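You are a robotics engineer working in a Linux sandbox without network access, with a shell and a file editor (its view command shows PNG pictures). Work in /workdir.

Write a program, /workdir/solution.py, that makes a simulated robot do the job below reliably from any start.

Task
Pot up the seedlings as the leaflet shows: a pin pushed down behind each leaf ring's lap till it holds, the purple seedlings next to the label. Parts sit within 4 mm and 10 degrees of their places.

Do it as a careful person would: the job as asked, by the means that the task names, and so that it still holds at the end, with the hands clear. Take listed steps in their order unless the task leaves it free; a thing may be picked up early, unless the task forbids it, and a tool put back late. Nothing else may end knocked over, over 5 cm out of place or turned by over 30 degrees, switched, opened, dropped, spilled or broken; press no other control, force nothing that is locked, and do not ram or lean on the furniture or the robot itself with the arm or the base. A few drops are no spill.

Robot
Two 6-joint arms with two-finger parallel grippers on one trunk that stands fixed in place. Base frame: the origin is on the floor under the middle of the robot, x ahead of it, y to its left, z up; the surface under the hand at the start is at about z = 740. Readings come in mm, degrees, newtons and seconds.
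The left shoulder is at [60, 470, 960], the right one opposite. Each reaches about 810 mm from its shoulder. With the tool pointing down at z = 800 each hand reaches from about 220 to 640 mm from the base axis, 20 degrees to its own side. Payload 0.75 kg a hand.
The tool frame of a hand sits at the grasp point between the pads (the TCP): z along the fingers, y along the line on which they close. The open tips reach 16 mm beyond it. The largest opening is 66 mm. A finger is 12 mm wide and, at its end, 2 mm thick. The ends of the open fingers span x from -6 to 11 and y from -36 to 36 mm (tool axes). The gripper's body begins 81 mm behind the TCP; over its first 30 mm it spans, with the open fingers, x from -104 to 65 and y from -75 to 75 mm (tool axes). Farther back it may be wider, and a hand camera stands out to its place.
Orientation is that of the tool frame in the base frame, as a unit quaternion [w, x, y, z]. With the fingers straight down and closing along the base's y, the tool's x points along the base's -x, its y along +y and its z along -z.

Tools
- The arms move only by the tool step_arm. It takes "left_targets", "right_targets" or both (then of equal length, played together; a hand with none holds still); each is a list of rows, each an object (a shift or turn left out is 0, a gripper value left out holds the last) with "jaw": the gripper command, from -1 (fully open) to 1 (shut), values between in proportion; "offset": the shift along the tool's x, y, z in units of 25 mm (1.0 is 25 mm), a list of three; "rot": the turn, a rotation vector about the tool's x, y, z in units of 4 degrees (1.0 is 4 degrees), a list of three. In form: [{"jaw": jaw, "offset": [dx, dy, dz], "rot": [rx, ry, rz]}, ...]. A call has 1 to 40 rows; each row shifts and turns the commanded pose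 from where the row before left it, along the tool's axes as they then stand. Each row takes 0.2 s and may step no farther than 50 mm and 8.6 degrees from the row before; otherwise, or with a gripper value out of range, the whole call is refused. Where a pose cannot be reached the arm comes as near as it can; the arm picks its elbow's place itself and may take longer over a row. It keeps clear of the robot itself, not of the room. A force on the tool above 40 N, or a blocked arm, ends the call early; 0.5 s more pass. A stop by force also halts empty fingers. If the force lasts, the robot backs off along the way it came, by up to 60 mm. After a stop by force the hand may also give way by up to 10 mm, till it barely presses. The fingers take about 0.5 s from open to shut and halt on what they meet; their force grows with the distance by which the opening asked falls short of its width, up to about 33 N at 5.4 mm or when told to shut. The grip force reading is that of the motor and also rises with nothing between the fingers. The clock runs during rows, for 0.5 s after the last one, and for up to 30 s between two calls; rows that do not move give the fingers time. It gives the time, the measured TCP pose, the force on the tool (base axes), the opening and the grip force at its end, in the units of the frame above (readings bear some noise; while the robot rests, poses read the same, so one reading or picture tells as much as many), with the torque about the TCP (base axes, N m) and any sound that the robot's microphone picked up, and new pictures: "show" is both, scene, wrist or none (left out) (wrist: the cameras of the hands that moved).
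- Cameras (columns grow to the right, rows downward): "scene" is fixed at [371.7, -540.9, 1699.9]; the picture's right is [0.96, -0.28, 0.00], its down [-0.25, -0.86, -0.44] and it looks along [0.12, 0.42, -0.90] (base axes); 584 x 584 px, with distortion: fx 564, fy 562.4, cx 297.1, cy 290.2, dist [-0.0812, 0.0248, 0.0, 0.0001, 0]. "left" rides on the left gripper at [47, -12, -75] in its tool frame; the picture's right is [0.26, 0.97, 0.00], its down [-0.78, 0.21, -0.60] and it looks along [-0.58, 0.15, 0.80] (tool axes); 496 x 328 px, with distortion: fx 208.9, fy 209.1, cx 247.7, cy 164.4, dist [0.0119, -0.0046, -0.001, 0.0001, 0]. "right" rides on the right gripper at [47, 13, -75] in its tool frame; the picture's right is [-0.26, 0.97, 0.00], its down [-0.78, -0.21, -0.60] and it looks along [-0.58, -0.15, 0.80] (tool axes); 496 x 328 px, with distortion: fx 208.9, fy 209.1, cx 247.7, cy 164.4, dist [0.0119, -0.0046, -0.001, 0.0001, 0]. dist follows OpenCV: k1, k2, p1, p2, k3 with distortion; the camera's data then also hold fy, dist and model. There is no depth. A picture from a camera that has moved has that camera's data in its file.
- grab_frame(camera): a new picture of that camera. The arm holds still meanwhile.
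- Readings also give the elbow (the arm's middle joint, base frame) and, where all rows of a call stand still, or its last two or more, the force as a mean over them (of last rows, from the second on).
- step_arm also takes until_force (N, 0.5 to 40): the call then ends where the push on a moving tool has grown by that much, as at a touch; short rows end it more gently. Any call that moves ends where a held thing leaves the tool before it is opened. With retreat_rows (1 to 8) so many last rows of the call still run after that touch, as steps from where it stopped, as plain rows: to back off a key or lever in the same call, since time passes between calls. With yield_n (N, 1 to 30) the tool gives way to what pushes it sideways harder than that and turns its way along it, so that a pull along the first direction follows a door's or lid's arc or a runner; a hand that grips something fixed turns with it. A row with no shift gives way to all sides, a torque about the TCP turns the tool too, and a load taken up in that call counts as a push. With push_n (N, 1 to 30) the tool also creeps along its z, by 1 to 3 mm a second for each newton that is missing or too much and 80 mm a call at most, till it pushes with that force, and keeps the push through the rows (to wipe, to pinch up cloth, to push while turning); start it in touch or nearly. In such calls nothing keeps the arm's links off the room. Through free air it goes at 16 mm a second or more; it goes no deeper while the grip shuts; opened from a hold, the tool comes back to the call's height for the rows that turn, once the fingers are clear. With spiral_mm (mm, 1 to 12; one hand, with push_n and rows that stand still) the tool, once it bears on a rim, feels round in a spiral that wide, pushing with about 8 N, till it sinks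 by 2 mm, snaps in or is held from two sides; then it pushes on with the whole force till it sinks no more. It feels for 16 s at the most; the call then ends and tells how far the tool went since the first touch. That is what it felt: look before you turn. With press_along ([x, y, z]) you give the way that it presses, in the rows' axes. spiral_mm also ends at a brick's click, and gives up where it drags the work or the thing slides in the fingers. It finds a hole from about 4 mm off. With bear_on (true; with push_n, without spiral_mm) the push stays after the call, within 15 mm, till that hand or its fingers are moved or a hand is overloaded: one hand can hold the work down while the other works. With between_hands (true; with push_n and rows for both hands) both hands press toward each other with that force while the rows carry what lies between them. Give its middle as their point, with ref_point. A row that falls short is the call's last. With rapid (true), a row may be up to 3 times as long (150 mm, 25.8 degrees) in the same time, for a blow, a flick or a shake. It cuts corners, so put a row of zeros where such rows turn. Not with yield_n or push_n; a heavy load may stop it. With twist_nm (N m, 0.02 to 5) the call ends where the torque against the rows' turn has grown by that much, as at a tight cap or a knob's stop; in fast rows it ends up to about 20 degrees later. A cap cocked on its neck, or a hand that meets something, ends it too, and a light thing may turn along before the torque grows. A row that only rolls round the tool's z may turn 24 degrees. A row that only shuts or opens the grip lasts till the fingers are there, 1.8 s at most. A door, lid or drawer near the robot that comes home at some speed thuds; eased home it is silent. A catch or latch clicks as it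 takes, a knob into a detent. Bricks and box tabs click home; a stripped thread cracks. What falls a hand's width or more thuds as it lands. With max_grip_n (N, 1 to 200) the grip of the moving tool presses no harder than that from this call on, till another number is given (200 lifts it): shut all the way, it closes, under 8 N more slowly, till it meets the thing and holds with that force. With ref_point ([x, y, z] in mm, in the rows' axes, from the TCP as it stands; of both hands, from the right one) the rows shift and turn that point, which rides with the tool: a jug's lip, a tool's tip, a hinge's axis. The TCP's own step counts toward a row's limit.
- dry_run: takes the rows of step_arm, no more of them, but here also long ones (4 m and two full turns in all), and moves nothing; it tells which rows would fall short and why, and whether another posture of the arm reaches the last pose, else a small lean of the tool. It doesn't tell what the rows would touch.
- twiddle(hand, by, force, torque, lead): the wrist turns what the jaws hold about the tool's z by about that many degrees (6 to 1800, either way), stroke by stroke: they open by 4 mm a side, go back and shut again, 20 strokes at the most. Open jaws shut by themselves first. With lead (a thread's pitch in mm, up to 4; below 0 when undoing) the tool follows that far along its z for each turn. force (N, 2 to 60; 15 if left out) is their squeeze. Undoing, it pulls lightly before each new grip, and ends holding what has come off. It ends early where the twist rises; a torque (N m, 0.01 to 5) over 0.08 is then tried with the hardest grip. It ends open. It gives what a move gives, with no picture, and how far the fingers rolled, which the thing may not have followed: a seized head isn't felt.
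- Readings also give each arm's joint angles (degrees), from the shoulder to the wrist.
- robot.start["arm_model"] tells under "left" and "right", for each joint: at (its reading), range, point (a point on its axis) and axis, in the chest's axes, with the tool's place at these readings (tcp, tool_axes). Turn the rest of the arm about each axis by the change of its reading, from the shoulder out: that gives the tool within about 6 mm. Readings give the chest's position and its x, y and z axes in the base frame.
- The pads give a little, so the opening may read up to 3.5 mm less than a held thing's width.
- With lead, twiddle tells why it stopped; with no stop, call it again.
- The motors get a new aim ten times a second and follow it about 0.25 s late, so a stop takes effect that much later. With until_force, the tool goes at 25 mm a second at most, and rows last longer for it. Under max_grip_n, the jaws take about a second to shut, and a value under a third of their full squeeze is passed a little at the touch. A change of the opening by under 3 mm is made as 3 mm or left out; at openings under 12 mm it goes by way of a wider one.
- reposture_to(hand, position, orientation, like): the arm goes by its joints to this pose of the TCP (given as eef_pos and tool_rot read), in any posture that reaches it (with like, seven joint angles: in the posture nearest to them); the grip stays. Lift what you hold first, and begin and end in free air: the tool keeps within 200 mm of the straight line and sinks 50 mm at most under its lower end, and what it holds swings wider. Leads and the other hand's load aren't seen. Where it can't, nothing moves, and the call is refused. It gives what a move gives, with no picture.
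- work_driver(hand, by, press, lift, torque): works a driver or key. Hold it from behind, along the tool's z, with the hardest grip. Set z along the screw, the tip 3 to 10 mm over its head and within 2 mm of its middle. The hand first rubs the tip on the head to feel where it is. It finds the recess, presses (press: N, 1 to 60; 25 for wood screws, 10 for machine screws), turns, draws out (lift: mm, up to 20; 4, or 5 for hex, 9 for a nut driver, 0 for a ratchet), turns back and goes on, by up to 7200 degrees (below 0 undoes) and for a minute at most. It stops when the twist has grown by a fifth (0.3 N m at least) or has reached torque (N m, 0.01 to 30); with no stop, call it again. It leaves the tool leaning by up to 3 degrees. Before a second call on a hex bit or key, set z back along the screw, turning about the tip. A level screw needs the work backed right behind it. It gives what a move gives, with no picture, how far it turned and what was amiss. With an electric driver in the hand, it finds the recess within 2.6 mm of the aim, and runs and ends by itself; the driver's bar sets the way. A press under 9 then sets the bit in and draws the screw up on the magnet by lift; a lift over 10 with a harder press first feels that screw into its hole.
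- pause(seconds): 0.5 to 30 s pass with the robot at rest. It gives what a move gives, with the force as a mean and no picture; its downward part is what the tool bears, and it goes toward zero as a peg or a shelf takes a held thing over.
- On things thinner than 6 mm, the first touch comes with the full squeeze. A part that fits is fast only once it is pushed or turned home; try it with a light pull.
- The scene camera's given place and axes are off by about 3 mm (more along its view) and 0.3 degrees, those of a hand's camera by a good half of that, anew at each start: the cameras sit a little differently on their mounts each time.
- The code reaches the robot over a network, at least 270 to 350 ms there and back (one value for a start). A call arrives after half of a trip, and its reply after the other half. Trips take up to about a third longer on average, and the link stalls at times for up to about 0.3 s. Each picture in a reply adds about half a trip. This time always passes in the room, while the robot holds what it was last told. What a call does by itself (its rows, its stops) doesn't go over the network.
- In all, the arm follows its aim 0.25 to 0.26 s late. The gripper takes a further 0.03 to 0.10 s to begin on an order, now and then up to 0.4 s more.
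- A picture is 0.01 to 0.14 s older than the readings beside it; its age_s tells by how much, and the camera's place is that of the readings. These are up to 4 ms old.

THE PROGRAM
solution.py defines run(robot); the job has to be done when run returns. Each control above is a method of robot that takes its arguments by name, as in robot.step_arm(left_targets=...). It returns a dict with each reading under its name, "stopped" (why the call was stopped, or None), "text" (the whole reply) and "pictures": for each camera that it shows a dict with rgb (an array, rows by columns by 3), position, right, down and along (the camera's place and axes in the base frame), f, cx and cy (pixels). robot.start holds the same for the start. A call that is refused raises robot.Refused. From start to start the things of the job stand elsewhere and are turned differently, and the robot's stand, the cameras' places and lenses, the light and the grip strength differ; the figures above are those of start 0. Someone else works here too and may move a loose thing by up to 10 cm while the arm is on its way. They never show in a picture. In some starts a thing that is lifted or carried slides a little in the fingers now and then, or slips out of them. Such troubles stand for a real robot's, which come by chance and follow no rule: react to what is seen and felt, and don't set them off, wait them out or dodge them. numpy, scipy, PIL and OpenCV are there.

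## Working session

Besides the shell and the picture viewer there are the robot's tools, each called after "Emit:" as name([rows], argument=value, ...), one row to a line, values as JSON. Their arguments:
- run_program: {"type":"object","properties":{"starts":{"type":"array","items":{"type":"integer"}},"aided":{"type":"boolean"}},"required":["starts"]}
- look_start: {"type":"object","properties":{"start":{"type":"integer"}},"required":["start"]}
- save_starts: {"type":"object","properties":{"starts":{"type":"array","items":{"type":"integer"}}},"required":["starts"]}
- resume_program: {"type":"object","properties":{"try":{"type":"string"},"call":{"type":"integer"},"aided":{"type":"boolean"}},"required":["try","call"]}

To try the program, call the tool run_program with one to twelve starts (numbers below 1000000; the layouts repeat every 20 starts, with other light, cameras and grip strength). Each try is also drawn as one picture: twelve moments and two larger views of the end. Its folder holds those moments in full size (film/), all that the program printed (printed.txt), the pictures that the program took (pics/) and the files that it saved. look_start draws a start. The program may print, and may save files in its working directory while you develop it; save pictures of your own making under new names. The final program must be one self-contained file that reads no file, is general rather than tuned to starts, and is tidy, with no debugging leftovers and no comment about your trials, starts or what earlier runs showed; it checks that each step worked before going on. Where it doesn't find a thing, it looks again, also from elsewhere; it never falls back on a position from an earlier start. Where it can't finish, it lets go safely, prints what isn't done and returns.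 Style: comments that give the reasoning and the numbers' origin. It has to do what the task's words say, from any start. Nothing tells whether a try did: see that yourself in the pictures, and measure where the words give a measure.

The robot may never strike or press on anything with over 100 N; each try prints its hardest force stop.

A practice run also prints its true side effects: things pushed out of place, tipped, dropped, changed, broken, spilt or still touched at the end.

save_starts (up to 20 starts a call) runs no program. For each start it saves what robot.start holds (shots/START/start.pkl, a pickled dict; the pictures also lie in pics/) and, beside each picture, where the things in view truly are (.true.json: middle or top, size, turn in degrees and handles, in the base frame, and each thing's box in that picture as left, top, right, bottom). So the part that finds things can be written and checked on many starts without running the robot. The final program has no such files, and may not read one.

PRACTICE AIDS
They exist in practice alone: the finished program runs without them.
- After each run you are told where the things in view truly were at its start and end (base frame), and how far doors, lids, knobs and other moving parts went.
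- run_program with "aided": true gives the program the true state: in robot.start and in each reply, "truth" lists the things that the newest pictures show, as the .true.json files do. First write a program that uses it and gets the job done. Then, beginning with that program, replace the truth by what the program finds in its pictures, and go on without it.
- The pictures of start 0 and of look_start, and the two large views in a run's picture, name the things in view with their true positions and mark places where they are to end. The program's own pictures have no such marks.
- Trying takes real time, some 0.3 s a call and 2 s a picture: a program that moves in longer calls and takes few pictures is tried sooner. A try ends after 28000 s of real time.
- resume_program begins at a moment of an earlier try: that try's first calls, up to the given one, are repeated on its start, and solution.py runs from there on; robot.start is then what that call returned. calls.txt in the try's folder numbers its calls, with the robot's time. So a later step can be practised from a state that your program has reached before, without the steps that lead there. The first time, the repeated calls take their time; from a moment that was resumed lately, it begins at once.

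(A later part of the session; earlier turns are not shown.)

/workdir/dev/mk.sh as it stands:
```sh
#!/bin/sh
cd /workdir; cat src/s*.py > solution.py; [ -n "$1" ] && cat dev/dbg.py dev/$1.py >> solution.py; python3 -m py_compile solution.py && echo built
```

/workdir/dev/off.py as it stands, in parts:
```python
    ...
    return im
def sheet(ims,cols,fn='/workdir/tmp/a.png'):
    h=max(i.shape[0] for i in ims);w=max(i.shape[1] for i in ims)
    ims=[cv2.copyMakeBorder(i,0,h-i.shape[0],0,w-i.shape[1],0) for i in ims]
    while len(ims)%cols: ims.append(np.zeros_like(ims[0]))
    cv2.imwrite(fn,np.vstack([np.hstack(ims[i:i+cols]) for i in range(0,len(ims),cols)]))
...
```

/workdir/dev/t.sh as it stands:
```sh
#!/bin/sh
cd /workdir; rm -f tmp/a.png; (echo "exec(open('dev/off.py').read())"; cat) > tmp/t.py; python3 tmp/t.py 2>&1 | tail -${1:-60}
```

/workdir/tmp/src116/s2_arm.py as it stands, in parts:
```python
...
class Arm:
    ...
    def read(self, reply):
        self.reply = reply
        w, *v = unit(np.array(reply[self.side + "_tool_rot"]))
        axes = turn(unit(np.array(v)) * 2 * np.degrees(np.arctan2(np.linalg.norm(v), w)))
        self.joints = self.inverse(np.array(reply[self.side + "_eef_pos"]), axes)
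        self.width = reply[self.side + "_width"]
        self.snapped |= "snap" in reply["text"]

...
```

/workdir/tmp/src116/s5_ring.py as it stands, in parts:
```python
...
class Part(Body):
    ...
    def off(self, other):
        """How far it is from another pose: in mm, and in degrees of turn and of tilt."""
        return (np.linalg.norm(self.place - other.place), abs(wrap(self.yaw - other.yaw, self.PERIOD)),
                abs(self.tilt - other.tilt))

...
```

```bash
cd /workdir && grep -h "PULL\|FAILED\|TROUBLE\|^check\|STOP" runs/117*/dbg.txt | sed 's/array//g' | cut -c1-200
```

```text
PULL OUT False 5 lift [-1.   0.9  5.8] pocket [0.4 0.1 0. ] mid [ 0.4  0.1 -0. ] back [0.  0.2 1.9] ([406.0, 84.0, 771.0], -180.0, 0)
PULL IN True 8 lift [-0.  -0.3  5.2] pocket [ 0.  -0.6  3.9] mid [ 0.  -0.6  4.1] back [-0.4 -0.3 -0.1] ([407.0, 83.0, 771.0], -176.0, 1)
check ('ring', 0, (([ 69.4,  25.9, 788.4]), 4.1, 0.2), 'true', ([406.0, 83.0, 771.0], -176.0, 0), 'tray', [([477.0, 106.0, 757.0], -179.0)])
PULL OUT False 14 lift [-0.7  0.3  3.5] pocket [-0.3  0.2  0.6] mid [-0.3  0.2  0.5] back [-0.3 -0.2  0.6] ([477.0, 84.0, 771.0], -180.0, 0)
PULL IN True 17 lift [ 0.  -0.7  7.2] pocket [ 0.6 -1.2  6. ] mid [ 0.6 -1.2  6.1] back [ 0.4 -0.7  0.9] ([476.0, 83.0, 773.0], -178.0, 3)
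check ('ring', 1, (([ -0.1,  27. , 788.5]), 1.0, 0.7), 'true', ([477.0, 82.0, 771.0], -179.0, 0), 'tray', [([477.0, 106.0, 757.0], -179.0)])
PULL OUT False 23 lift [ 0.9 -1.5  8.5] pocket [ 1.  -0.9  1.4] mid [ 1.  -0.9  0.8] back [-1.7  1.  -4.5] ([547.0, 83.0, 771.0], -180.0, 0)
PULL IN True 26 lift [ 0.6 -0.1  5.9] pocket [ 1.  -1.   5.2] mid [ 1.  -1.   4.6] back [ 0.9 -0.3  0.7] ([547.0, 83.0, 771.0], -178.0, 1)
check ('ring', 2, (([-70.8,  26.5, 787.7]), 1.9, 0.5), 'true', ([547.0, 83.0, 771.0], -178.0, 0), 'tray', [([477.0, 106.0, 757.0], -179.0)])
PULL OUT False 32 lift [-1.1  0.5  7.2] pocket [-0.1 -0.1  0.6] mid [-0.1 -0.1  0.5] back [ 0.7 -0.6  0.6] ([405.0, 152.0, 771.0], -179.0, 0)
PULL IN True 35 lift [ 0.4 -0.1  5.9] pocket [ 0.5 -0.5  4.8] mid [ 0.5 -0.5  4.6] back [1.2 0.8 3.6] ([406.0, 152.0, 776.0], -180.0, 6)
check ('ring', 3, (([ 68.7, -42.5, 789. ]), 1.4, 0.7), 'true', ([407.0, 151.0, 771.0], -179.0, 0), 'tray', [([477.0, 106.0, 757.0], -179.0)])
PULL OUT False 41 lift [ 0.2 -0.2  7.8] pocket [0.1 0.5 0.1] mid [0.1 0.5 0.1] back [-0.9  0.6  1.1] ([475.0, 154.0, 771.0], -179.0, 0)
PULL IN True 44 lift [-1.5  1.   6.2] pocket [0.3 0.8 4.9] mid [0.3 0.8 5. ] back [0.  0.4 2.8] ([476.0, 154.0, 774.0], -178.0, 3)
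check ('ring', 4, (([ -0.2, -42.8, 788.8]), 1.3, 0.8), 'true', ([476.0, 152.0, 771.0], -178.0, 0), 'tray', [([477.0, 106.0, 757.0], -179.0)])
PULL OUT False 50 lift [ 1.1 -0.4  5.2] pocket [0.1 0.3 0.7] mid [0.2 0.3 0.5] back [ 0.7  0.3 -0.1] ([546.0, 156.0, 771.0], -180.0, 0)
PULL IN True 53 lift [ 0.3 -0.3  4.9] pocket [ 0.7 -0.6  4.4] mid [ 0.6 -0.6  4.4] back [0.6 0.3 2.7] ([545.0, 156.0, 774.0], 171.0, 4)
check TROUBLE the ring sits 0.8 mm and 1 degrees off
FAILED pin 5 the ring sits 0.8 mm and 1 degrees off
check ('ring', 5, (([-69.1, -44.5, 787.6]), 1.3, 0.9), 'true', ([545.0, 154.0, 771.0], -178.0, 0), 'tray', [([477.0, 106.0, 757.0], -179.0)])
check ('seedling', 0, (([ 71. ,  24.4, 796. ]), 0.1, 0.4), 'true', ([406.0, 81.0, 795.0], -179.0, 0), 'tray', [([477.0, 106.0, 757.0], -179.0)])
check ('seedling', 1, (([ -0.2,  25.1, 795.5]), 0.3, 0.3), 'true', ([477.0, 81.0, 795.0], -179.0, 0), 'tray', [([477.0, 106.0, 757.0], -179.0)])
check ('seedling', 2, (([-69.7,  24.6, 794.7]), 0.6, 0.2), 'true', ([546.0, 82.0, 795.0], -178.0, 0), 'tray', [([477.0, 106.0, 757.0], -179.0)])
check ('seedling', 3, (([ 70.2, -45.3, 795.8]), 0.3, 0.4), 'true', ([406.0, 150.0, 795.0], -179.0, 0), 'tray', [([477.0, 106.0, 757.0], -179.0)])
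check ('seedling', 4, (([ -0.6, -43.8, 795.7]), -1.0, 0.4), 'true', ([476.0, 151.0, 795.0], 180.0, 0), 'tray', [([477.0, 106.0, 757.0], -179.0)])
check ('seedling', 5, (([-69.7, -44.9, 795.5]), -0.6, 0.0), 'true', ([546.0, 151.0, 795.0], -179.0, 0), 'tray', [([477.0, 106.0, 757.0], -179.0)])
check ('label', 0, (([ -0.7,  77.9, 836.2]), -179.5, 1.2), 'true', ([477.0, 30.0, 795.0], 1.0, 2), 'tray', [([477.0, 106.0, 757.0], -179.0)])
check ('seedling', 0, (([ 71.4,  23.8, 796.1]), -0.2, 0.2), 'true', ([406.0, 81.0, 795.0], -179.0, 0), 'tray', [([477.0, 106.0, 757.0], -179.0)])
check ('seedling', 1, (([  0.2,  25.1, 796.3]), -0.6, 0.3), 'true', ([477.0, 81.0, 795.0], -179.0, 0), 'tray', [([477.0, 106.0, 757.0], -179.0)])
check ('seedling', 2, (([-69.3,  24.7, 794.9]), 0.4, 0.4), 'true', ([546.0, 82.0, 795.0], -178.0, 0), 'tray', [([477.0, 106.0, 757.0], -179.0)])
check ('seedling', 3, (([ 70.4, -45.3, 796.1]), -0.4, 0.2), 'true', ([406.0, 150.0, 795.0], -179.0, 0), 'tray', [([477.0, 106.0, 757.0], -179.0)])
check ('seedling', 4, (([ -0.5, -44.5, 796.2]), -1.1, 0.1), 'true', ([476.0, 151.0, 795.0], 180.0, 0), 'tray', [([477.0, 106.0, 757.0], -179.0)])
check ('seedling', 5, (([-69.7, -44.4, 795. ]), 0.2, 0.2), 'true', ([546.0, 151.0, 795.0], -179.0, 0), 'tray', [([477.0, 106.0, 757.0], -179.0)])
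```

```bash
cd /workdir && dev/mk.sh && cat src/s*.py | cmp - solution.py && awk 'length>130' solution.py | wc -l; diff tmp/solution_116.py solution.py
```

```text
built
0
1973a1974,1981
>     def comes_along(self, arm, ring):
>         """Whether the ring rises with the pin, by over half as much. The pull stays within the collar's 8 mm."""
>         place, axes = arm.place, arm.axes
>         seen = self.see_ring(arm.move(place + 6 * UP, axes, 3.0, look=True, free=False), ring.raised(2), 4.0)
>         lift = arm.place[2] - place[2]
>         arm.move(place, axes, 3.0, free=False)
>         return seen and (seen.point(Ring.POCKET) - ring.point(Ring.POCKET))[2] > lift / 2
> 
2018a2027
>         # Part of that half may also show down in the gap, so a light pull has the last word.
2020,2021c2029,2032
<         outside = seat.moved([0, -3, 0, 0, 0, 0]).carried(self.see_ring(view, ring, 4.0) or ring)
<         if min(arm.held.carried(view.tool).contrast(view, 25, 34), outside.contrast(view, 27, 36)) > 40:
---
>         seen = self.see_ring(view, ring, 4.0) or ring
>         outside = seat.moved([0, -3, 0, 0, 0, 0]).carried(seen)
>         shows = min(arm.held.carried(view.tool).contrast(view, 25, 34), outside.contrast(view, 27, 36)) > 40
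>         if shows and not self.comes_along(arm, seen):
```

Emit:
run_program(starts=[160,166,167,168,169,170,171,172,173,174,175])

```text
start 160: the program ran to its end; ended at 1578 s after 603 calls; force stops 0; side effects: none; picture: runs/118_start160/film.png
truly, at the start (base frame, mm): black potting tray middle [503.0, -23.0, 757.0], turned -97.0 degrees; rolled leaf ring middle [374.0, 390.0, 765.0], turned -78.0 degrees; green plug seedling middle [385.0, -238.0, 789.0], turned -86.0 degrees; rolled leaf ring middle [370.0, 314.0, 765.0], turned -133.0 degrees; green plug seedling middle [505.0, -309.0, 789.0], turned -86.0 degrees; rolled leaf ring middle [458.0, 384.0, 765.0], turned -33.0 degrees; green plug seedling middle [397.0, -397.0, 789.0], turned -86.0 degrees; rolled leaf ring middle [452.0, 308.0, 765.0], turned -88.0 degrees; purple plug seedling middle [499.0, -229.0, 789.0], turned -86.0 degrees; rolled leaf ring middle [539.0, 382.0, 765.0], turned -113.0 degrees; purple plug seedling middle [391.0, -318.0, 789.0], turned -86.0 degrees; rolled leaf ring middle [535.0, 302.0, 765.0], turned -58.0 degrees; purple plug seedling middle [516.0, -405.0, 789.0], turned 121.0 degrees; yellow row label middle [594.0, -282.0, 789.0], turned -86.0 degrees; parts board middle [475.0, -311.0, 754.0], turned -86.0 degrees; seed cloth middle [676.0, -501.0, 764.0], its own corners [[577.0, -481.0, 754.0], [651.0, -509.0, 741.0], [769.0, -518.0, 741.0], [669.0, -460.0, 778.0]], 14% lying open
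truly, at the end (base frame, mm): black potting tray middle [430.0, 80.0, 757.0], turned -178.0 degrees; rolled leaf ring middle [499.0, 129.0, 771.0], turned -178.0 degrees; green plug seedling middle [499.0, 127.0, 795.0], turned -178.0 degrees; rolled leaf ring middle [428.0, 128.0, 771.0], turned -177.0 degrees; green plug seedling middle [359.0, 122.0, 795.0], turned -177.0 degrees; rolled leaf ring middle [431.0, 56.0, 771.0], turned -177.0 degrees; green plug seedling middle [428.0, 124.0, 795.0], turned -177.0 degrees; rolled leaf ring middle [360.0, 55.0, 771.0], turned -178.0 degrees; purple plug seedling middle [432.0, 54.0, 795.0], turned -178.0 degrees; rolled leaf ring middle [358.0, 125.0, 771.0], turned -174.0 degrees; purple plug seedling middle [501.0, 57.0, 795.0], turned -179.0 degrees; rolled leaf ring middle [500.0, 59.0, 771.0], turned -176.0 degrees; purple plug seedling middle [361.0, 53.0, 795.0], turned -177.0 degrees; yellow row label middle [433.0, 5.0, 795.0], turned 1.0 degrees; palm rib pin middle [430.0, 74.0, 786.0], turned -141.0 degrees; palm rib pin middle [499.0, 147.0, 786.0], turned -156.0 degrees
pin 5: the ring sits 1.7 mm and 7 degrees off
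All six seedlings are potted up, and the label is in.

start 166: the program ran to its end; ended at 1502 s after 550 calls; force stops 0; side effects: none; picture: runs/118_start166/film.png
truly, at the start (base frame, mm): black potting tray middle [520.0, 96.0, 757.0], turned -80.0 degrees; rolled leaf ring middle [431.0, 454.0, 765.0], turned -76.0 degrees; green plug seedling middle [449.0, -136.0, 789.0], turned -88.0 degrees; rolled leaf ring middle [431.0, 379.0, 765.0], turned -131.0 degrees; green plug seedling middle [567.0, -212.0, 789.0], turned -88.0 degrees; rolled leaf ring middle [516.0, 452.0, 765.0], turned -31.0 degrees; green plug seedling middle [435.0, -279.0, 789.0], turned -177.0 degrees; rolled leaf ring middle [514.0, 376.0, 765.0], turned -86.0 degrees; purple plug seedling middle [564.0, -132.0, 789.0], turned -88.0 degrees; rolled leaf ring middle [598.0, 454.0, 765.0], turned -111.0 degrees; purple plug seedling middle [452.0, -216.0, 789.0], turned -88.0 degrees; rolled leaf ring middle [597.0, 374.0, 765.0], turned -56.0 degrees; purple plug seedling middle [570.0, -292.0, 789.0], turned -88.0 degrees; yellow row label middle [657.0, -188.0, 789.0], turned -88.0 degrees; parts board middle [537.0, -213.0, 754.0], turned -88.0 degrees; parts board middle [551.0, 384.0, 786.0], turned -91.0 degrees
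truly, at the end (base frame, mm): black potting tray middle [481.0, 122.0, 757.0], turned -177.0 degrees; rolled leaf ring middle [551.0, 104.0, 771.0], turned -173.0 degrees; green plug seedling middle [481.0, 166.0, 795.0], turned -176.0 degrees; rolled leaf ring middle [548.0, 173.0, 771.0], turned -178.0 degrees; green plug seedling middle [409.0, 163.0, 795.0], turned -176.0 degrees; rolled leaf ring middle [483.0, 100.0, 771.0], turned 180.0 degrees; green plug seedling middle [549.0, 171.0, 795.0], turned -176.0 degrees; rolled leaf ring middle [413.0, 95.0, 771.0], turned -176.0 degrees; purple plug seedling middle [482.0, 97.0, 795.0], turned -177.0 degrees; rolled leaf ring middle [479.0, 169.0, 771.0], turned -178.0 degrees; purple plug seedling middle [413.0, 94.0, 795.0], turned -176.0 degrees; rolled leaf ring middle [409.0, 166.0, 771.0], turned -180.0 degrees; purple plug seedling middle [552.0, 101.0, 795.0], turned -177.0 degrees; yellow row label middle [485.0, 46.0, 795.0], turned 1.0 degrees; palm rib pin middle [483.0, 118.0, 786.0], turned -159.0 degrees; palm rib pin middle [549.0, 122.0, 786.0], turned -157.0 degrees
All six seedlings are potted up, and the label is in.

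start 167: the program ran to its end; ended at 1496 s after 566 calls; force stops 0; side effects: none; picture: runs/118_start167/film.png
truly, at the start (base frame, mm): black potting tray middle [519.0, 131.0, 757.0], turned -92.0 degrees; rolled leaf ring middle [365.0, 513.0, 765.0], turned -73.0 degrees; green plug seedling middle [395.0, -65.0, 789.0], turned -90.0 degrees; rolled leaf ring middle [368.0, 438.0, 765.0], turned -128.0 degrees; green plug seedling middle [510.0, -145.0, 789.0], turned -90.0 degrees; rolled leaf ring middle [449.0, 515.0, 765.0], turned -28.0 degrees; green plug seedling middle [395.0, -225.0, 789.0], turned -90.0 degrees; rolled leaf ring middle [450.0, 439.0, 765.0], turned -83.0 degrees; purple plug seedling middle [524.0, -83.0, 789.0], turned -62.0 degrees; rolled leaf ring middle [530.0, 521.0, 765.0], turned -108.0 degrees; purple plug seedling middle [395.0, -145.0, 789.0], turned -90.0 degrees; rolled leaf ring middle [534.0, 441.0, 765.0], turned -53.0 degrees; purple plug seedling middle [510.0, -225.0, 789.0], turned -90.0 degrees; yellow row label middle [601.0, -125.0, 789.0], turned -90.0 degrees; palm rib pin middle [373.0, 359.0, 768.0], turned -178.0 degrees; parts board middle [480.0, -145.0, 754.0], turned -90.0 degrees
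truly, at the end (base frame, mm): black potting tray middle [430.0, 144.0, 757.0], turned -178.0 degrees; rolled leaf ring middle [498.0, 195.0, 771.0], turned -173.0 degrees; green plug seedling middle [428.0, 190.0, 795.0], turned -177.0 degrees; rolled leaf ring middle [429.0, 192.0, 771.0], turned -179.0 degrees; green plug seedling middle [358.0, 189.0, 795.0], turned -178.0 degrees; rolled leaf ring middle [431.0, 121.0, 771.0], turned 179.0 degrees; green plug seedling middle [499.0, 192.0, 795.0], turned -178.0 degrees; purple plug seedling middle [502.0, 122.0, 795.0], turned -177.0 degrees; rolled leaf ring middle [358.0, 190.0, 771.0], turned -178.0 degrees; purple plug seedling middle [361.0, 118.0, 795.0], turned -178.0 degrees; rolled leaf ring middle [501.0, 124.0, 771.0], turned -175.0 degrees; purple plug seedling middle [431.0, 120.0, 795.0], turned -178.0 degrees; yellow row label middle [432.0, 70.0, 795.0], turned 2.0 degrees; palm rib pin middle [431.0, 139.0, 787.0], turned -154.0 degrees; palm rib pin middle [496.0, 213.0, 786.0], turned -159.0 degrees; parts board middle [489.0, 449.0, 786.0], turned -88.0 degrees
All six seedlings are potted up, and the label is in.

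start 168: the program ran to its end; ended at 1532 s after 582 calls; force stops 0; side effects: none; picture: runs/118_start168/film.png
truly, at the start (base frame, mm): black potting tray middle [530.0, -12.0, 757.0], turned -101.0 degrees; rolled leaf ring middle [361.0, 370.0, 765.0], turned -77.0 degrees; green plug seedling middle [399.0, -222.0, 789.0], turned -95.0 degrees; rolled leaf ring middle [359.0, 294.0, 765.0], turned -132.0 degrees; green plug seedling middle [506.0, -313.0, 789.0], turned -95.0 degrees; rolled leaf ring middle [445.0, 366.0, 765.0], turned -32.0 degrees; green plug seedling middle [384.0, -382.0, 789.0], turned -95.0 degrees; rolled leaf ring middle [442.0, 290.0, 765.0], turned -87.0 degrees; purple plug seedling middle [522.0, -254.0, 789.0], turned -95.0 degrees; rolled leaf ring middle [527.0, 366.0, 765.0], turned -112.0 degrees; purple plug seedling middle [392.0, -302.0, 789.0], turned -95.0 degrees; rolled leaf ring middle [525.0, 286.0, 765.0], turned -57.0 degrees; purple plug seedling middle [499.0, -393.0, 789.0], turned -95.0 degrees; yellow row label middle [599.0, -301.0, 789.0], turned -95.0 degrees; palm rib pin middle [359.0, 215.0, 768.0], turned 178.0 degrees; palm rib pin middle [403.0, 214.0, 768.0], turned 178.0 degrees
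truly, at the end (base frame, mm): black potting tray middle [432.0, 69.0, 757.0], turned -178.0 degrees; rolled leaf ring middle [501.0, 118.0, 771.0], turned -178.0 degrees; green plug seedling middle [502.0, 116.0, 795.0], turned -177.0 degrees; rolled leaf ring middle [431.0, 117.0, 771.0], turned 180.0 degrees; green plug seedling middle [361.0, 113.0, 795.0], turned -180.0 degrees; rolled leaf ring middle [503.0, 48.0, 771.0], turned -175.0 degrees; green plug seedling middle [431.0, 115.0, 795.0], turned -178.0 degrees; rolled leaf ring middle [363.0, 46.0, 771.0], turned -178.0 degrees; purple plug seedling middle [433.0, 45.0, 795.0], turned -177.0 degrees; rolled leaf ring middle [361.0, 115.0, 771.0], turned -177.0 degrees; purple plug seedling middle [503.0, 47.0, 795.0], turned -179.0 degrees; rolled leaf ring middle [433.0, 47.0, 771.0], turned -177.0 degrees; purple plug seedling middle [363.0, 44.0, 795.0], turned -179.0 degrees; yellow row label middle [434.0, -5.0, 795.0], turned 1.0 degrees; palm rib pin middle [432.0, 65.0, 787.0], turned -140.0 degrees; palm rib pin middle [501.0, 136.0, 786.0], turned -143.0 degrees
All six seedlings are potted up, and the label is in.

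start 169: the program ran to its end; ended at 1468 s after 550 calls; force stops 0; side effects: none; picture: runs/118_start169/film.png
truly, at the start (base frame, mm): black potting tray middle [477.0, 103.0, 757.0], turned -100.0 degrees; rolled leaf ring middle [320.0, 481.0, 765.0], turned -74.0 degrees; green plug seedling middle [345.0, -115.0, 789.0], turned -90.0 degrees; rolled leaf ring middle [322.0, 405.0, 765.0], turned -129.0 degrees; green plug seedling middle [460.0, -195.0, 789.0], turned -90.0 degrees; rolled leaf ring middle [404.0, 481.0, 765.0], turned -29.0 degrees; green plug seedling middle [345.0, -275.0, 789.0], turned -90.0 degrees; rolled leaf ring middle [405.0, 405.0, 765.0], turned -84.0 degrees; purple plug seedling middle [460.0, -115.0, 789.0], turned -90.0 degrees; rolled leaf ring middle [486.0, 486.0, 765.0], turned -109.0 degrees; purple plug seedling middle [345.0, -195.0, 789.0], turned -90.0 degrees; rolled leaf ring middle [488.0, 406.0, 765.0], turned -54.0 degrees; purple plug seedling middle [460.0, -275.0, 789.0], turned -90.0 degrees; yellow row label middle [551.0, -175.0, 789.0], turned -90.0 degrees; parts board middle [430.0, -195.0, 754.0], turned -90.0 degrees
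truly, at the end (base frame, mm): black potting tray middle [380.0, 83.0, 757.0], turned -180.0 degrees; rolled leaf ring middle [450.0, 131.0, 771.0], turned -179.0 degrees; green plug seedling middle [381.0, 128.0, 795.0], turned -178.0 degrees; rolled leaf ring middle [381.0, 131.0, 771.0], turned -180.0 degrees; green plug seedling middle [311.0, 128.0, 795.0], turned -179.0 degrees; rolled leaf ring middle [380.0, 61.0, 771.0], turned -179.0 degrees; green plug seedling middle [451.0, 128.0, 795.0], turned -179.0 degrees; rolled leaf ring middle [311.0, 60.0, 771.0], turned -179.0 degrees; purple plug seedling middle [382.0, 58.0, 795.0], turned -179.0 degrees; rolled leaf ring middle [310.0, 130.0, 771.0], turned -179.0 degrees; purple plug seedling middle [450.0, 59.0, 795.0], turned 180.0 degrees; rolled leaf ring middle [450.0, 60.0, 771.0], turned 179.0 degrees; purple plug seedling middle [311.0, 58.0, 795.0], turned -179.0 degrees; yellow row label middle [381.0, 9.0, 795.0], turned 0.0 degrees; palm rib pin middle [380.0, 79.0, 787.0], turned -154.0 degrees; palm rib pin middle [450.0, 79.0, 786.0], turned -158.0 degrees
All six seedlings are potted up, and the label is in.

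start 170: the program ran to its end; ended at 1599 s after 608 calls; force stops 0; side effects: none; picture: runs/118_start170/film.png
truly, at the start (base frame, mm): black potting tray middle [408.0, 19.0, 757.0], turned -91.0 degrees; rolled leaf ring middle [282.0, 391.0, 765.0], turned -81.0 degrees; green plug seedling middle [281.0, -239.0, 789.0], turned -83.0 degrees; rolled leaf ring middle [274.0, 316.0, 765.0], turned -136.0 degrees; green plug seedling middle [405.0, -305.0, 789.0], turned -83.0 degrees; rolled leaf ring middle [365.0, 380.0, 765.0], turned -36.0 degrees; green plug seedling middle [287.0, -411.0, 789.0], turned -171.0 degrees; rolled leaf ring middle [356.0, 305.0, 765.0], turned -91.0 degrees; purple plug seedling middle [395.0, -225.0, 789.0], turned -83.0 degrees; rolled leaf ring middle [447.0, 374.0, 765.0], turned -116.0 degrees; purple plug seedling middle [291.0, -319.0, 789.0], turned -83.0 degrees; rolled leaf ring middle [439.0, 294.0, 765.0], turned -61.0 degrees; purple plug seedling middle [415.0, -384.0, 789.0], turned -83.0 degrees; yellow row label middle [493.0, -273.0, 789.0], turned -83.0 degrees; palm rib pin middle [268.0, 237.0, 768.0], turned 174.0 degrees; palm rib pin middle [311.0, 232.0, 768.0], turned 174.0 degrees
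truly, at the end (base frame, mm): black potting tray middle [331.0, 19.0, 757.0], turned -180.0 degrees; rolled leaf ring middle [400.0, 67.0, 771.0], turned -176.0 degrees; green plug seedling middle [400.0, 64.0, 795.0], turned 180.0 degrees; rolled leaf ring middle [330.0, 66.0, 771.0], turned -175.0 degrees; green plug seedling middle [261.0, 65.0, 795.0], turned 180.0 degrees; rolled leaf ring middle [330.0, -3.0, 771.0], turned 178.0 degrees; green plug seedling middle [331.0, 65.0, 795.0], turned 180.0 degrees; rolled leaf ring middle [260.0, -3.0, 771.0], turned -178.0 degrees; purple plug seedling middle [329.0, -5.0, 795.0], turned 179.0 degrees; rolled leaf ring middle [260.0, 67.0, 771.0], turned 179.0 degrees; purple plug seedling middle [400.0, -5.0, 795.0], turned 179.0 degrees; rolled leaf ring middle [401.0, -2.0, 771.0], turned -177.0 degrees; purple plug seedling middle [261.0, -5.0, 795.0], turned 179.0 degrees; yellow row label middle [331.0, -54.0, 795.0], turned 0.0 degrees; palm rib pin middle [331.0, 16.0, 786.0], turned -137.0 degrees; palm rib pin middle [400.0, 16.0, 786.0], turned -140.0 degrees
pin 6: the pin has missed the gap behind the lap
All six seedlings are potted up, and the label is in.

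start 171: the program ran to its end; ended at 1486 s after 566 calls; force stops 0; side effects: none; picture: runs/118_start171/film.png
truly, at the start (base frame, mm): black potting tray middle [437.0, -2.0, 757.0], turned -97.0 degrees; rolled leaf ring middle [326.0, 367.0, 765.0], turned -75.0 degrees; green plug seedling middle [336.0, -233.0, 789.0], turned -80.0 degrees; rolled leaf ring middle [326.0, 291.0, 765.0], turned -130.0 degrees; green plug seedling middle [464.0, -291.0, 789.0], turned -80.0 degrees; rolled leaf ring middle [410.0, 365.0, 765.0], turned -30.0 degrees; green plug seedling middle [365.0, -391.0, 789.0], turned -80.0 degrees; rolled leaf ring middle [409.0, 289.0, 765.0], turned -85.0 degrees; purple plug seedling middle [449.0, -213.0, 789.0], turned -80.0 degrees; rolled leaf ring middle [492.0, 368.0, 765.0], turned -110.0 degrees; purple plug seedling middle [351.0, -312.0, 789.0], turned -80.0 degrees; rolled leaf ring middle [492.0, 288.0, 765.0], turned -55.0 degrees; purple plug seedling middle [478.0, -370.0, 789.0], turned -80.0 degrees; yellow row label middle [549.0, -255.0, 789.0], turned -80.0 degrees; palm rib pin middle [329.0, 212.0, 768.0], turned 180.0 degrees; palm rib pin middle [373.0, 212.0, 768.0], turned 180.0 degrees
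truly, at the end (base frame, mm): black potting tray middle [380.0, 71.0, 757.0], turned -178.0 degrees; rolled leaf ring middle [447.0, 120.0, 771.0], turned -177.0 degrees; green plug seedling middle [449.0, 118.0, 795.0], turned -179.0 degrees; rolled leaf ring middle [379.0, 120.0, 771.0], turned -179.0 degrees; green plug seedling middle [309.0, 116.0, 795.0], turned -178.0 degrees; rolled leaf ring middle [381.0, 48.0, 771.0], turned -176.0 degrees; green plug seedling middle [380.0, 117.0, 795.0], turned -177.0 degrees; rolled leaf ring middle [311.0, 48.0, 771.0], turned -178.0 degrees; purple plug seedling middle [382.0, 46.0, 795.0], turned -178.0 degrees; rolled leaf ring middle [308.0, 118.0, 771.0], turned -178.0 degrees; purple plug seedling middle [449.0, 48.0, 795.0], turned -177.0 degrees; rolled leaf ring middle [449.0, 51.0, 771.0], turned -178.0 degrees; purple plug seedling middle [311.0, 45.0, 795.0], turned -178.0 degrees; yellow row label middle [382.0, -2.0, 795.0], turned 1.0 degrees; palm rib pin middle [379.0, 66.0, 786.0], turned -131.0 degrees; palm rib pin middle [447.0, 138.0, 786.0], turned -140.0 degrees
All six seedlings are potted up, and the label is in.

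start 172: the program ran to its end; ended at 1544 s after 588 calls; force stops 0; side effects: none; picture: runs/118_start172/film.png
truly, at the start (base frame, mm): black potting tray middle [480.0, 97.0, 757.0], turned -74.0 degrees; rolled leaf ring middle [366.0, 470.0, 765.0], turned -74.0 degrees; green plug seedling middle [386.0, -106.0, 789.0], turned 162.0 degrees; rolled leaf ring middle [368.0, 394.0, 765.0], turned -129.0 degrees; green plug seedling middle [507.0, -204.0, 789.0], turned -94.0 degrees; rolled leaf ring middle [451.0, 469.0, 765.0], turned -29.0 degrees; green plug seedling middle [386.0, -275.0, 789.0], turned -94.0 degrees; rolled leaf ring middle [450.0, 393.0, 765.0], turned -84.0 degrees; purple plug seedling middle [513.0, -124.0, 789.0], turned -94.0 degrees; rolled leaf ring middle [532.0, 473.0, 765.0], turned -109.0 degrees; purple plug seedling middle [392.0, -196.0, 789.0], turned -94.0 degrees; rolled leaf ring middle [533.0, 392.0, 765.0], turned -54.0 degrees; purple plug seedling middle [501.0, -284.0, 789.0], turned -94.0 degrees; yellow row label middle [599.0, -191.0, 789.0], turned -94.0 degrees; palm rib pin middle [371.0, 315.0, 768.0], turned -179.0 degrees; parts board middle [477.0, -202.0, 754.0], turned -94.0 degrees
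truly, at the end (base frame, mm): black potting tray middle [428.0, 99.0, 757.0], turned 180.0 degrees; rolled leaf ring middle [498.0, 147.0, 771.0], turned -179.0 degrees; green plug seedling middle [428.0, 144.0, 795.0], turned -180.0 degrees; rolled leaf ring middle [427.0, 147.0, 771.0], turned -177.0 degrees; green plug seedling middle [359.0, 142.0, 795.0], turned -179.0 degrees; rolled leaf ring middle [428.0, 76.0, 771.0], turned -177.0 degrees; green plug seedling middle [499.0, 144.0, 795.0], turned -180.0 degrees; rolled leaf ring middle [357.0, 75.0, 771.0], turned -179.0 degrees; purple plug seedling middle [498.0, 73.0, 795.0], turned -179.0 degrees; rolled leaf ring middle [359.0, 146.0, 771.0], turned 179.0 degrees; purple plug seedling middle [359.0, 73.0, 795.0], turned -179.0 degrees; rolled leaf ring middle [498.0, 75.0, 771.0], turned -178.0 degrees; purple plug seedling middle [429.0, 73.0, 795.0], turned -179.0 degrees; yellow row label middle [427.0, 25.0, 795.0], turned -1.0 degrees; palm rib pin middle [427.0, 94.0, 787.0], turned -153.0 degrees; palm rib pin middle [497.0, 165.0, 787.0], turned -129.0 degrees
pin 4: the pin has missed the gap behind the lap
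label 1: the label has met the slot's edge
All six seedlings are potted up, and the label is in.

start 173: the program ran to its end; ended at 1495 s after 554 calls; force stops 0; side effects: none; picture: runs/118_start173/film.png
truly, at the start (base frame, mm): black potting tray middle [473.0, -17.0, 757.0], turned -76.0 degrees; rolled leaf ring middle [385.0, 361.0, 765.0], turned -78.0 degrees; green plug seedling middle [388.0, -249.0, 789.0], turned 59.0 degrees; rolled leaf ring middle [381.0, 285.0, 765.0], turned -133.0 degrees; green plug seedling middle [501.0, -313.0, 789.0], turned -89.0 degrees; rolled leaf ring middle [469.0, 355.0, 765.0], turned -33.0 degrees; green plug seedling middle [387.0, -395.0, 789.0], turned -89.0 degrees; rolled leaf ring middle [464.0, 279.0, 765.0], turned -88.0 degrees; purple plug seedling middle [499.0, -233.0, 789.0], turned -89.0 degrees; rolled leaf ring middle [551.0, 354.0, 765.0], turned -113.0 degrees; purple plug seedling middle [386.0, -315.0, 789.0], turned -89.0 degrees; rolled leaf ring middle [547.0, 273.0, 765.0], turned -58.0 degrees; purple plug seedling middle [502.0, -393.0, 789.0], turned -89.0 degrees; yellow row label middle [591.0, -292.0, 789.0], turned -89.0 degrees; parts board middle [471.0, -314.0, 754.0], turned -89.0 degrees; parts board middle [501.0, 285.0, 786.0], turned -93.0 degrees
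truly, at the end (base frame, mm): black potting tray middle [429.0, 60.0, 757.0], turned -177.0 degrees; rolled leaf ring middle [498.0, 110.0, 771.0], turned -178.0 degrees; green plug seedling middle [497.0, 107.0, 795.0], turned -178.0 degrees; rolled leaf ring middle [427.0, 107.0, 771.0], turned -178.0 degrees; green plug seedling middle [358.0, 103.0, 795.0], turned -178.0 degrees; rolled leaf ring middle [431.0, 39.0, 771.0], turned -176.0 degrees; green plug seedling middle [428.0, 106.0, 795.0], turned -177.0 degrees; rolled leaf ring middle [361.0, 36.0, 771.0], turned -177.0 degrees; purple plug seedling middle [431.0, 37.0, 795.0], turned -178.0 degrees; rolled leaf ring middle [357.0, 104.0, 771.0], turned -178.0 degrees; purple plug seedling middle [500.0, 39.0, 795.0], turned -175.0 degrees; rolled leaf ring middle [500.0, 42.0, 771.0], turned -177.0 degrees; purple plug seedling middle [361.0, 36.0, 795.0], turned -178.0 degrees; yellow row label middle [433.0, -13.0, 795.0], turned 2.0 degrees; palm rib pin middle [429.0, 57.0, 786.0], turned -141.0 degrees; palm rib pin middle [499.0, 60.0, 787.0], turned -139.0 degrees
All six seedlings are potted up, and the label is in.

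start 174: the program ran to its end; ended at 1534 s after 578 calls; force stops 0; side effects: none; picture: runs/118_start174/film.png
truly, at the start (base frame, mm): black potting tray middle [512.0, 27.0, 757.0], turned -100.0 degrees; rolled leaf ring middle [399.0, 456.0, 765.0], turned -88.0 degrees; green plug seedling middle [378.0, -175.0, 789.0], turned 160.0 degrees; rolled leaf ring middle [382.0, 382.0, 765.0], turned -143.0 degrees; green plug seedling middle [510.0, -245.0, 789.0], turned -90.0 degrees; rolled leaf ring middle [481.0, 435.0, 765.0], turned -43.0 degrees; green plug seedling middle [395.0, -325.0, 789.0], turned -90.0 degrees; rolled leaf ring middle [462.0, 361.0, 765.0], turned -98.0 degrees; purple plug seedling middle [510.0, -177.0, 789.0], turned -150.0 degrees; rolled leaf ring middle [561.0, 420.0, 765.0], turned -123.0 degrees; purple plug seedling middle [394.0, -263.0, 789.0], turned 152.0 degrees; rolled leaf ring middle [543.0, 341.0, 765.0], turned -68.0 degrees; purple plug seedling middle [510.0, -325.0, 789.0], turned -90.0 degrees; yellow row label middle [601.0, -225.0, 789.0], turned -90.0 degrees; palm rib pin middle [367.0, 304.0, 768.0], turned 167.0 degrees; palm rib pin middle [410.0, 294.0, 768.0], turned 167.0 degrees
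truly, at the end (base frame, mm): black potting tray middle [432.0, 107.0, 757.0], turned -179.0 degrees; rolled leaf ring middle [360.0, 153.0, 771.0], turned -176.0 degrees; green plug seedling middle [431.0, 151.0, 795.0], turned -178.0 degrees; rolled leaf ring middle [502.0, 155.0, 771.0], turned 178.0 degrees; green plug seedling middle [362.0, 150.0, 795.0], turned -179.0 degrees; rolled leaf ring middle [432.0, 85.0, 771.0], turned -178.0 degrees; green plug seedling middle [503.0, 153.0, 795.0], turned -178.0 degrees; rolled leaf ring middle [363.0, 83.0, 771.0], turned -178.0 degrees; purple plug seedling middle [500.0, 84.0, 795.0], turned -177.0 degrees; rolled leaf ring middle [431.0, 155.0, 771.0], turned -178.0 degrees; purple plug seedling middle [364.0, 80.0, 795.0], turned -178.0 degrees; rolled leaf ring middle [501.0, 86.0, 771.0], turned -178.0 degrees; purple plug seedling middle [433.0, 82.0, 795.0], turned -179.0 degrees; yellow row label middle [435.0, 30.0, 795.0], turned 0.0 degrees; palm rib pin middle [431.0, 103.0, 787.0], turned -159.0 degrees; palm rib pin middle [502.0, 173.0, 786.0], turned -165.0 degrees
All six seedlings are potted up, and the label is in.

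start 175: the program ran to its end; ended at 1645 s after 639 calls; force stops 0; side effects: none; picture: runs/118_start175/film.png
truly, at the start (base frame, mm): black potting tray middle [456.0, 43.0, 757.0], turned -99.0 degrees; rolled leaf ring middle [320.0, 426.0, 765.0], turned -75.0 degrees; green plug seedling middle [334.0, -195.0, 789.0], turned -84.0 degrees; rolled leaf ring middle [321.0, 351.0, 765.0], turned -130.0 degrees; green plug seedling middle [456.0, -263.0, 789.0], turned -84.0 degrees; rolled leaf ring middle [405.0, 425.0, 765.0], turned -30.0 degrees; green plug seedling middle [350.0, -354.0, 789.0], turned -84.0 degrees; rolled leaf ring middle [403.0, 349.0, 765.0], turned -85.0 degrees; purple plug seedling middle [448.0, -183.0, 789.0], turned -84.0 degrees; rolled leaf ring middle [486.0, 427.0, 765.0], turned -110.0 degrees; purple plug seedling middle [342.0, -275.0, 789.0], turned -84.0 degrees; rolled leaf ring middle [486.0, 347.0, 765.0], turned -55.0 degrees; purple plug seedling middle [464.0, -343.0, 789.0], turned -84.0 degrees; yellow row label middle [544.0, -234.0, 789.0], turned -84.0 degrees; palm rib pin middle [323.0, 272.0, 768.0], turned 180.0 degrees; palm rib pin middle [367.0, 271.0, 768.0], turned 180.0 degrees
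truly, at the end (base frame, mm): black potting tray middle [386.0, 73.0, 757.0], turned -177.0 degrees; rolled leaf ring middle [453.0, 123.0, 771.0], turned -175.0 degrees; green plug seedling middle [454.0, 121.0, 795.0], turned -177.0 degrees; rolled leaf ring middle [384.0, 119.0, 771.0], turned -172.0 degrees; green plug seedling middle [313.0, 116.0, 795.0], turned 178.0 degrees; rolled leaf ring middle [387.0, 51.0, 771.0], turned -177.0 degrees; green plug seedling middle [385.0, 116.0, 795.0], turned -177.0 degrees; rolled leaf ring middle [316.0, 47.0, 771.0], turned -176.0 degrees; purple plug seedling middle [317.0, 45.0, 795.0], turned -176.0 degrees; rolled leaf ring middle [314.0, 118.0, 771.0], turned -177.0 degrees; purple plug seedling middle [456.0, 54.0, 795.0], turned 179.0 degrees; rolled leaf ring middle [456.0, 55.0, 772.0], turned -174.0 degrees; purple plug seedling middle [387.0, 49.0, 795.0], turned -176.0 degrees; yellow row label middle [389.0, -1.0, 795.0], turned 3.0 degrees; palm rib pin middle [386.0, 69.0, 786.0], turned -139.0 degrees; palm rib pin middle [454.0, 73.0, 786.0], turned -139.0 degrees
seedling 3: the seedling sits 2.9 mm and 8 degrees off
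All six seedlings are potted up, and the label is in.
```

```bash
cd /workdir && cat > tmp/t.py <<'E'
exec(open('dev/off.py').read())
T={160:(430,80,-178),166:(481,122,-177),167:(430,144,-178),168:(432,69,-178),169:(380,83,-180),170:(331,19,-180),171:(380,71,-178),172:(428,99,180),173:(429,60,-177),174:(432,107,-179),175:(386,73,-177)}
ims=[]
for s,t in T.items():
    N=sorted(int(f.split('/')[-1].split('_')[0]) for f in glob.glob(f'runs/118_start{s}/pics/*_left.png'))
    print(s,N[-9:])
    for n in N[-5],N[-2]:
        im=cv2.resize(cv2.imread(f'runs/118_start{s}/pics/{n:03d}_left.png')[0:230,90:400],None,fx=1.5,fy=1.5,interpolation=cv2.INTER_CUBIC)
        cv2.putText(im,f'{s} {n}',(3,16),0,.6,(0,255,255));ims.append(im)
sheet(ims[:12],4,'tmp/a.png');sheet(ims[12:],4,'tmp/b.png')
E
python3 tmp/t.py
```

```text
160 [610, 618, 656, 657, 658, 659, 660, 661, 662]
166 [558, 569, 600, 601, 603, 604, 605, 606, 607]
167 [581, 586, 616, 617, 618, 619, 620, 622, 623]
168 [597, 603, 635, 636, 637, 638, 639, 640, 641]
169 [557, 564, 599, 601, 602, 603, 604, 605, 606]
170 [616, 620, 661, 662, 663, 664, 665, 666, 667]
171 [576, 581, 618, 619, 620, 621, 622, 623, 624]
172 [573, 581, 639, 640, 641, 642, 643, 645, 646]
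173 [558, 565, 606, 607, 608, 609, 610, 611, 612]
174 [584, 595, 630, 631, 632, 633, 634, 635, 636]
175 [650, 658, 692, 693, 694, 695, 696, 697, 698]
```

View /workdir/tmp/a.png

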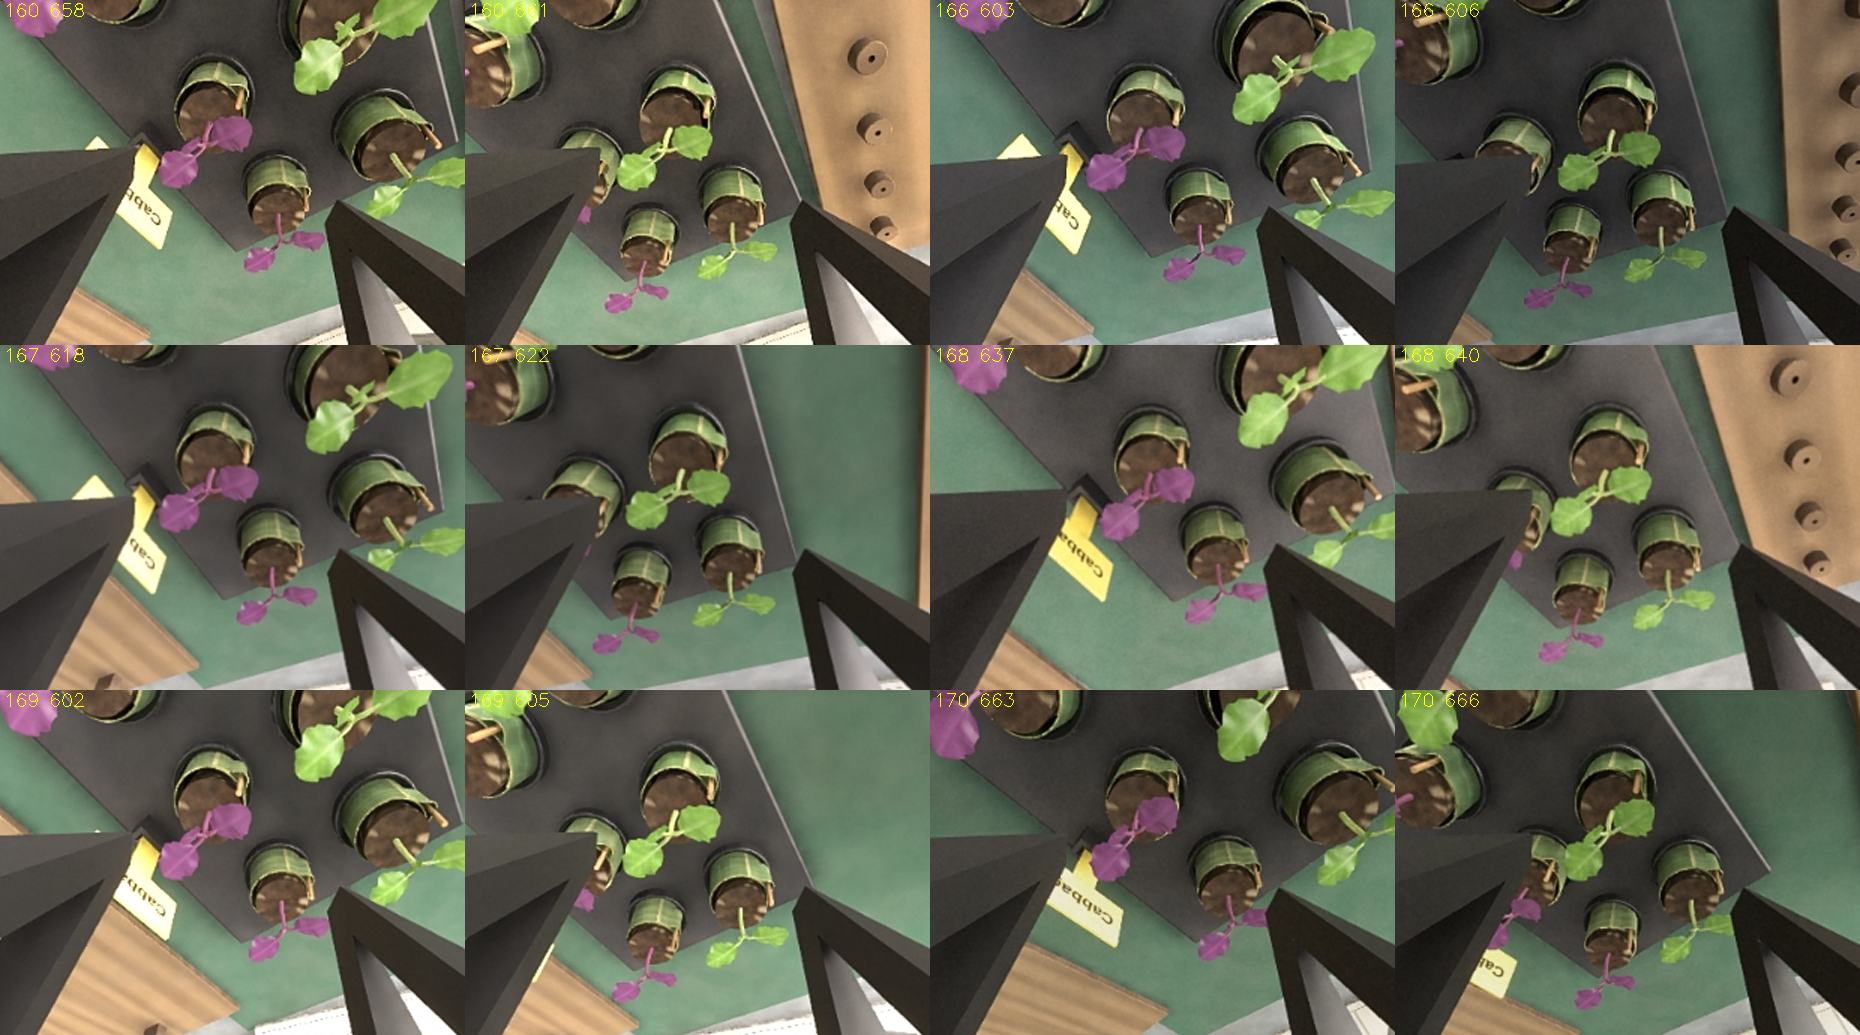

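View /workdir/tmp/b.png

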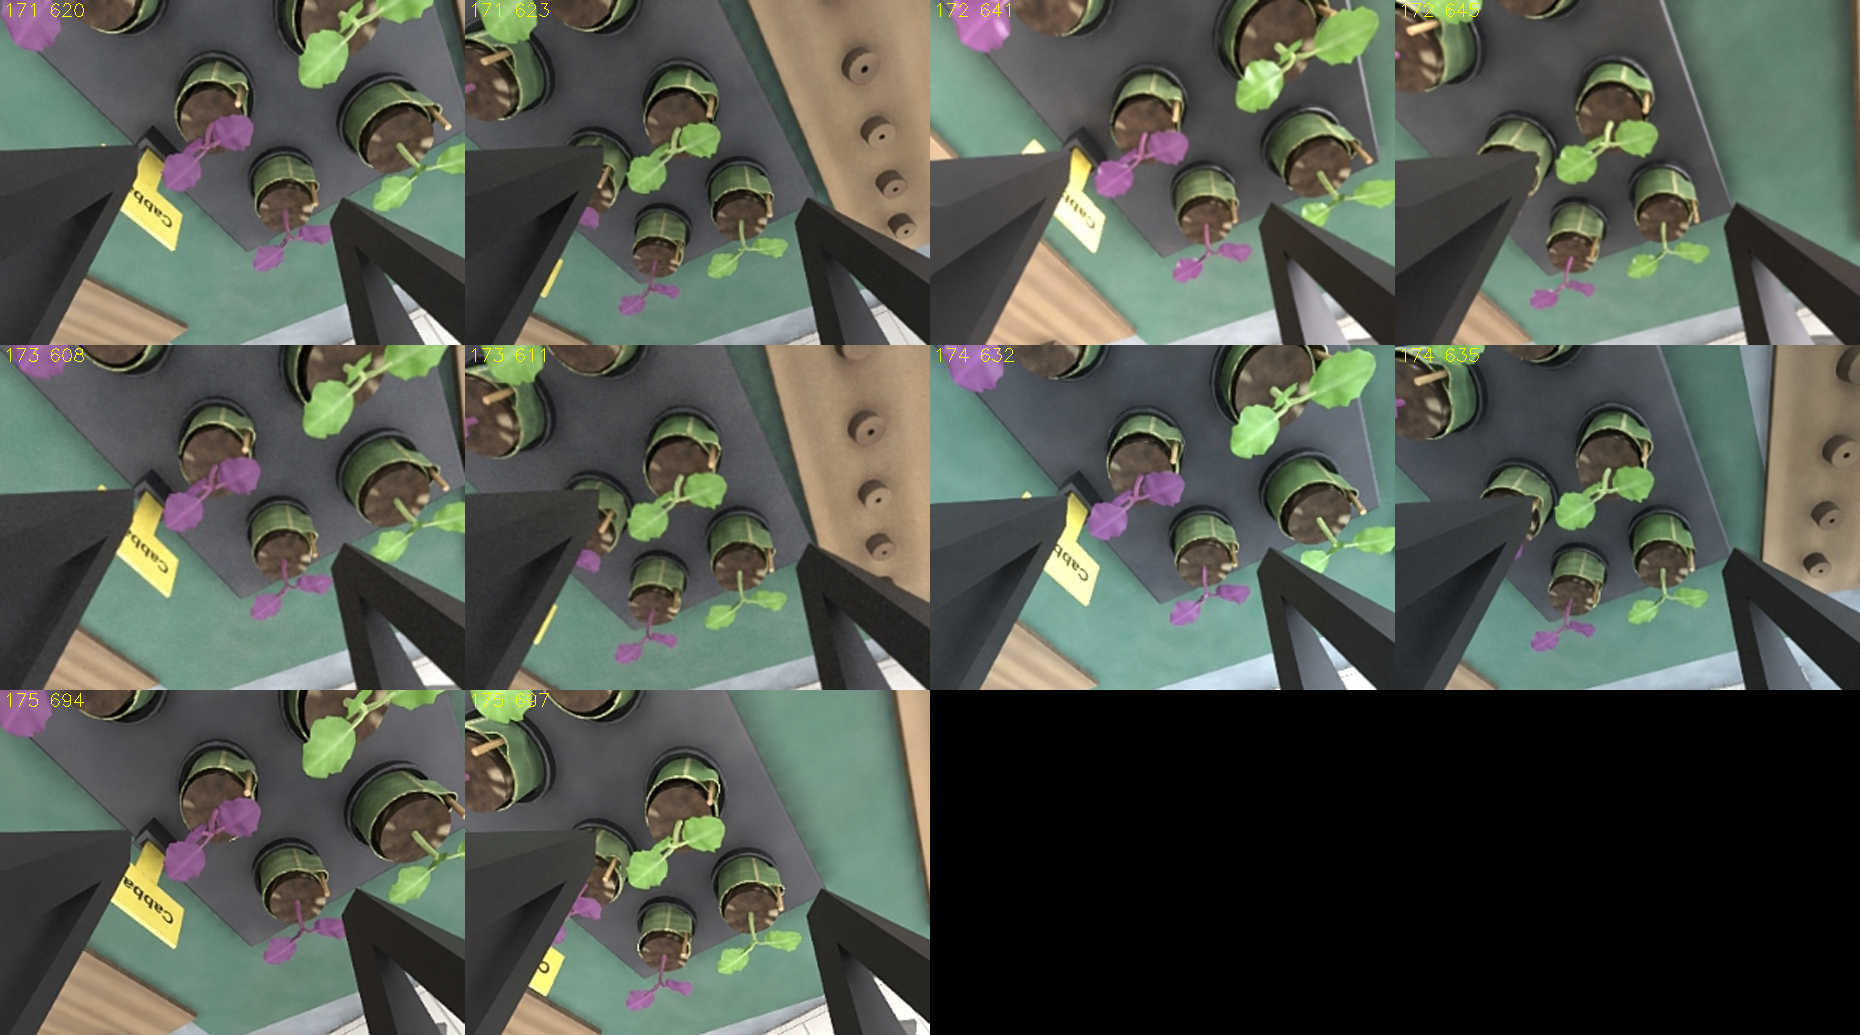

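```bash
cd /workdir && cmp solution.py runs/118_start175/solution.py && echo "solution.py is the tested file"; cat > tmp/t.py <<'E'
exec(open('dev/off.py').read())
ims=[]
for s in [160,*range(166,176)]:
    N=sorted(int(f.split('/')[-1].split('_')[0]) for f in glob.glob(f'runs/118_start{s}/pics/*_left.png'))
    for n in (N[-6],N[-3])+((N[-4],) if s==175 else ()):
        im=cv2.resize(cv2.imread(f'runs/118_start{s}/pics/{n:03d}_left.png')[25:135,180:290],None,fx=2.4,fy=2.4,interpolation=cv2.INTER_CUBIC)
        cv2.putText(im,f'{s} {n}',(3,16),0,.6,(0,255,255));ims.append(im)
sheet(ims,6,'tmp/a.png')
E
python3 tmp/t.py
```

```text
solution.py is the tested file
```

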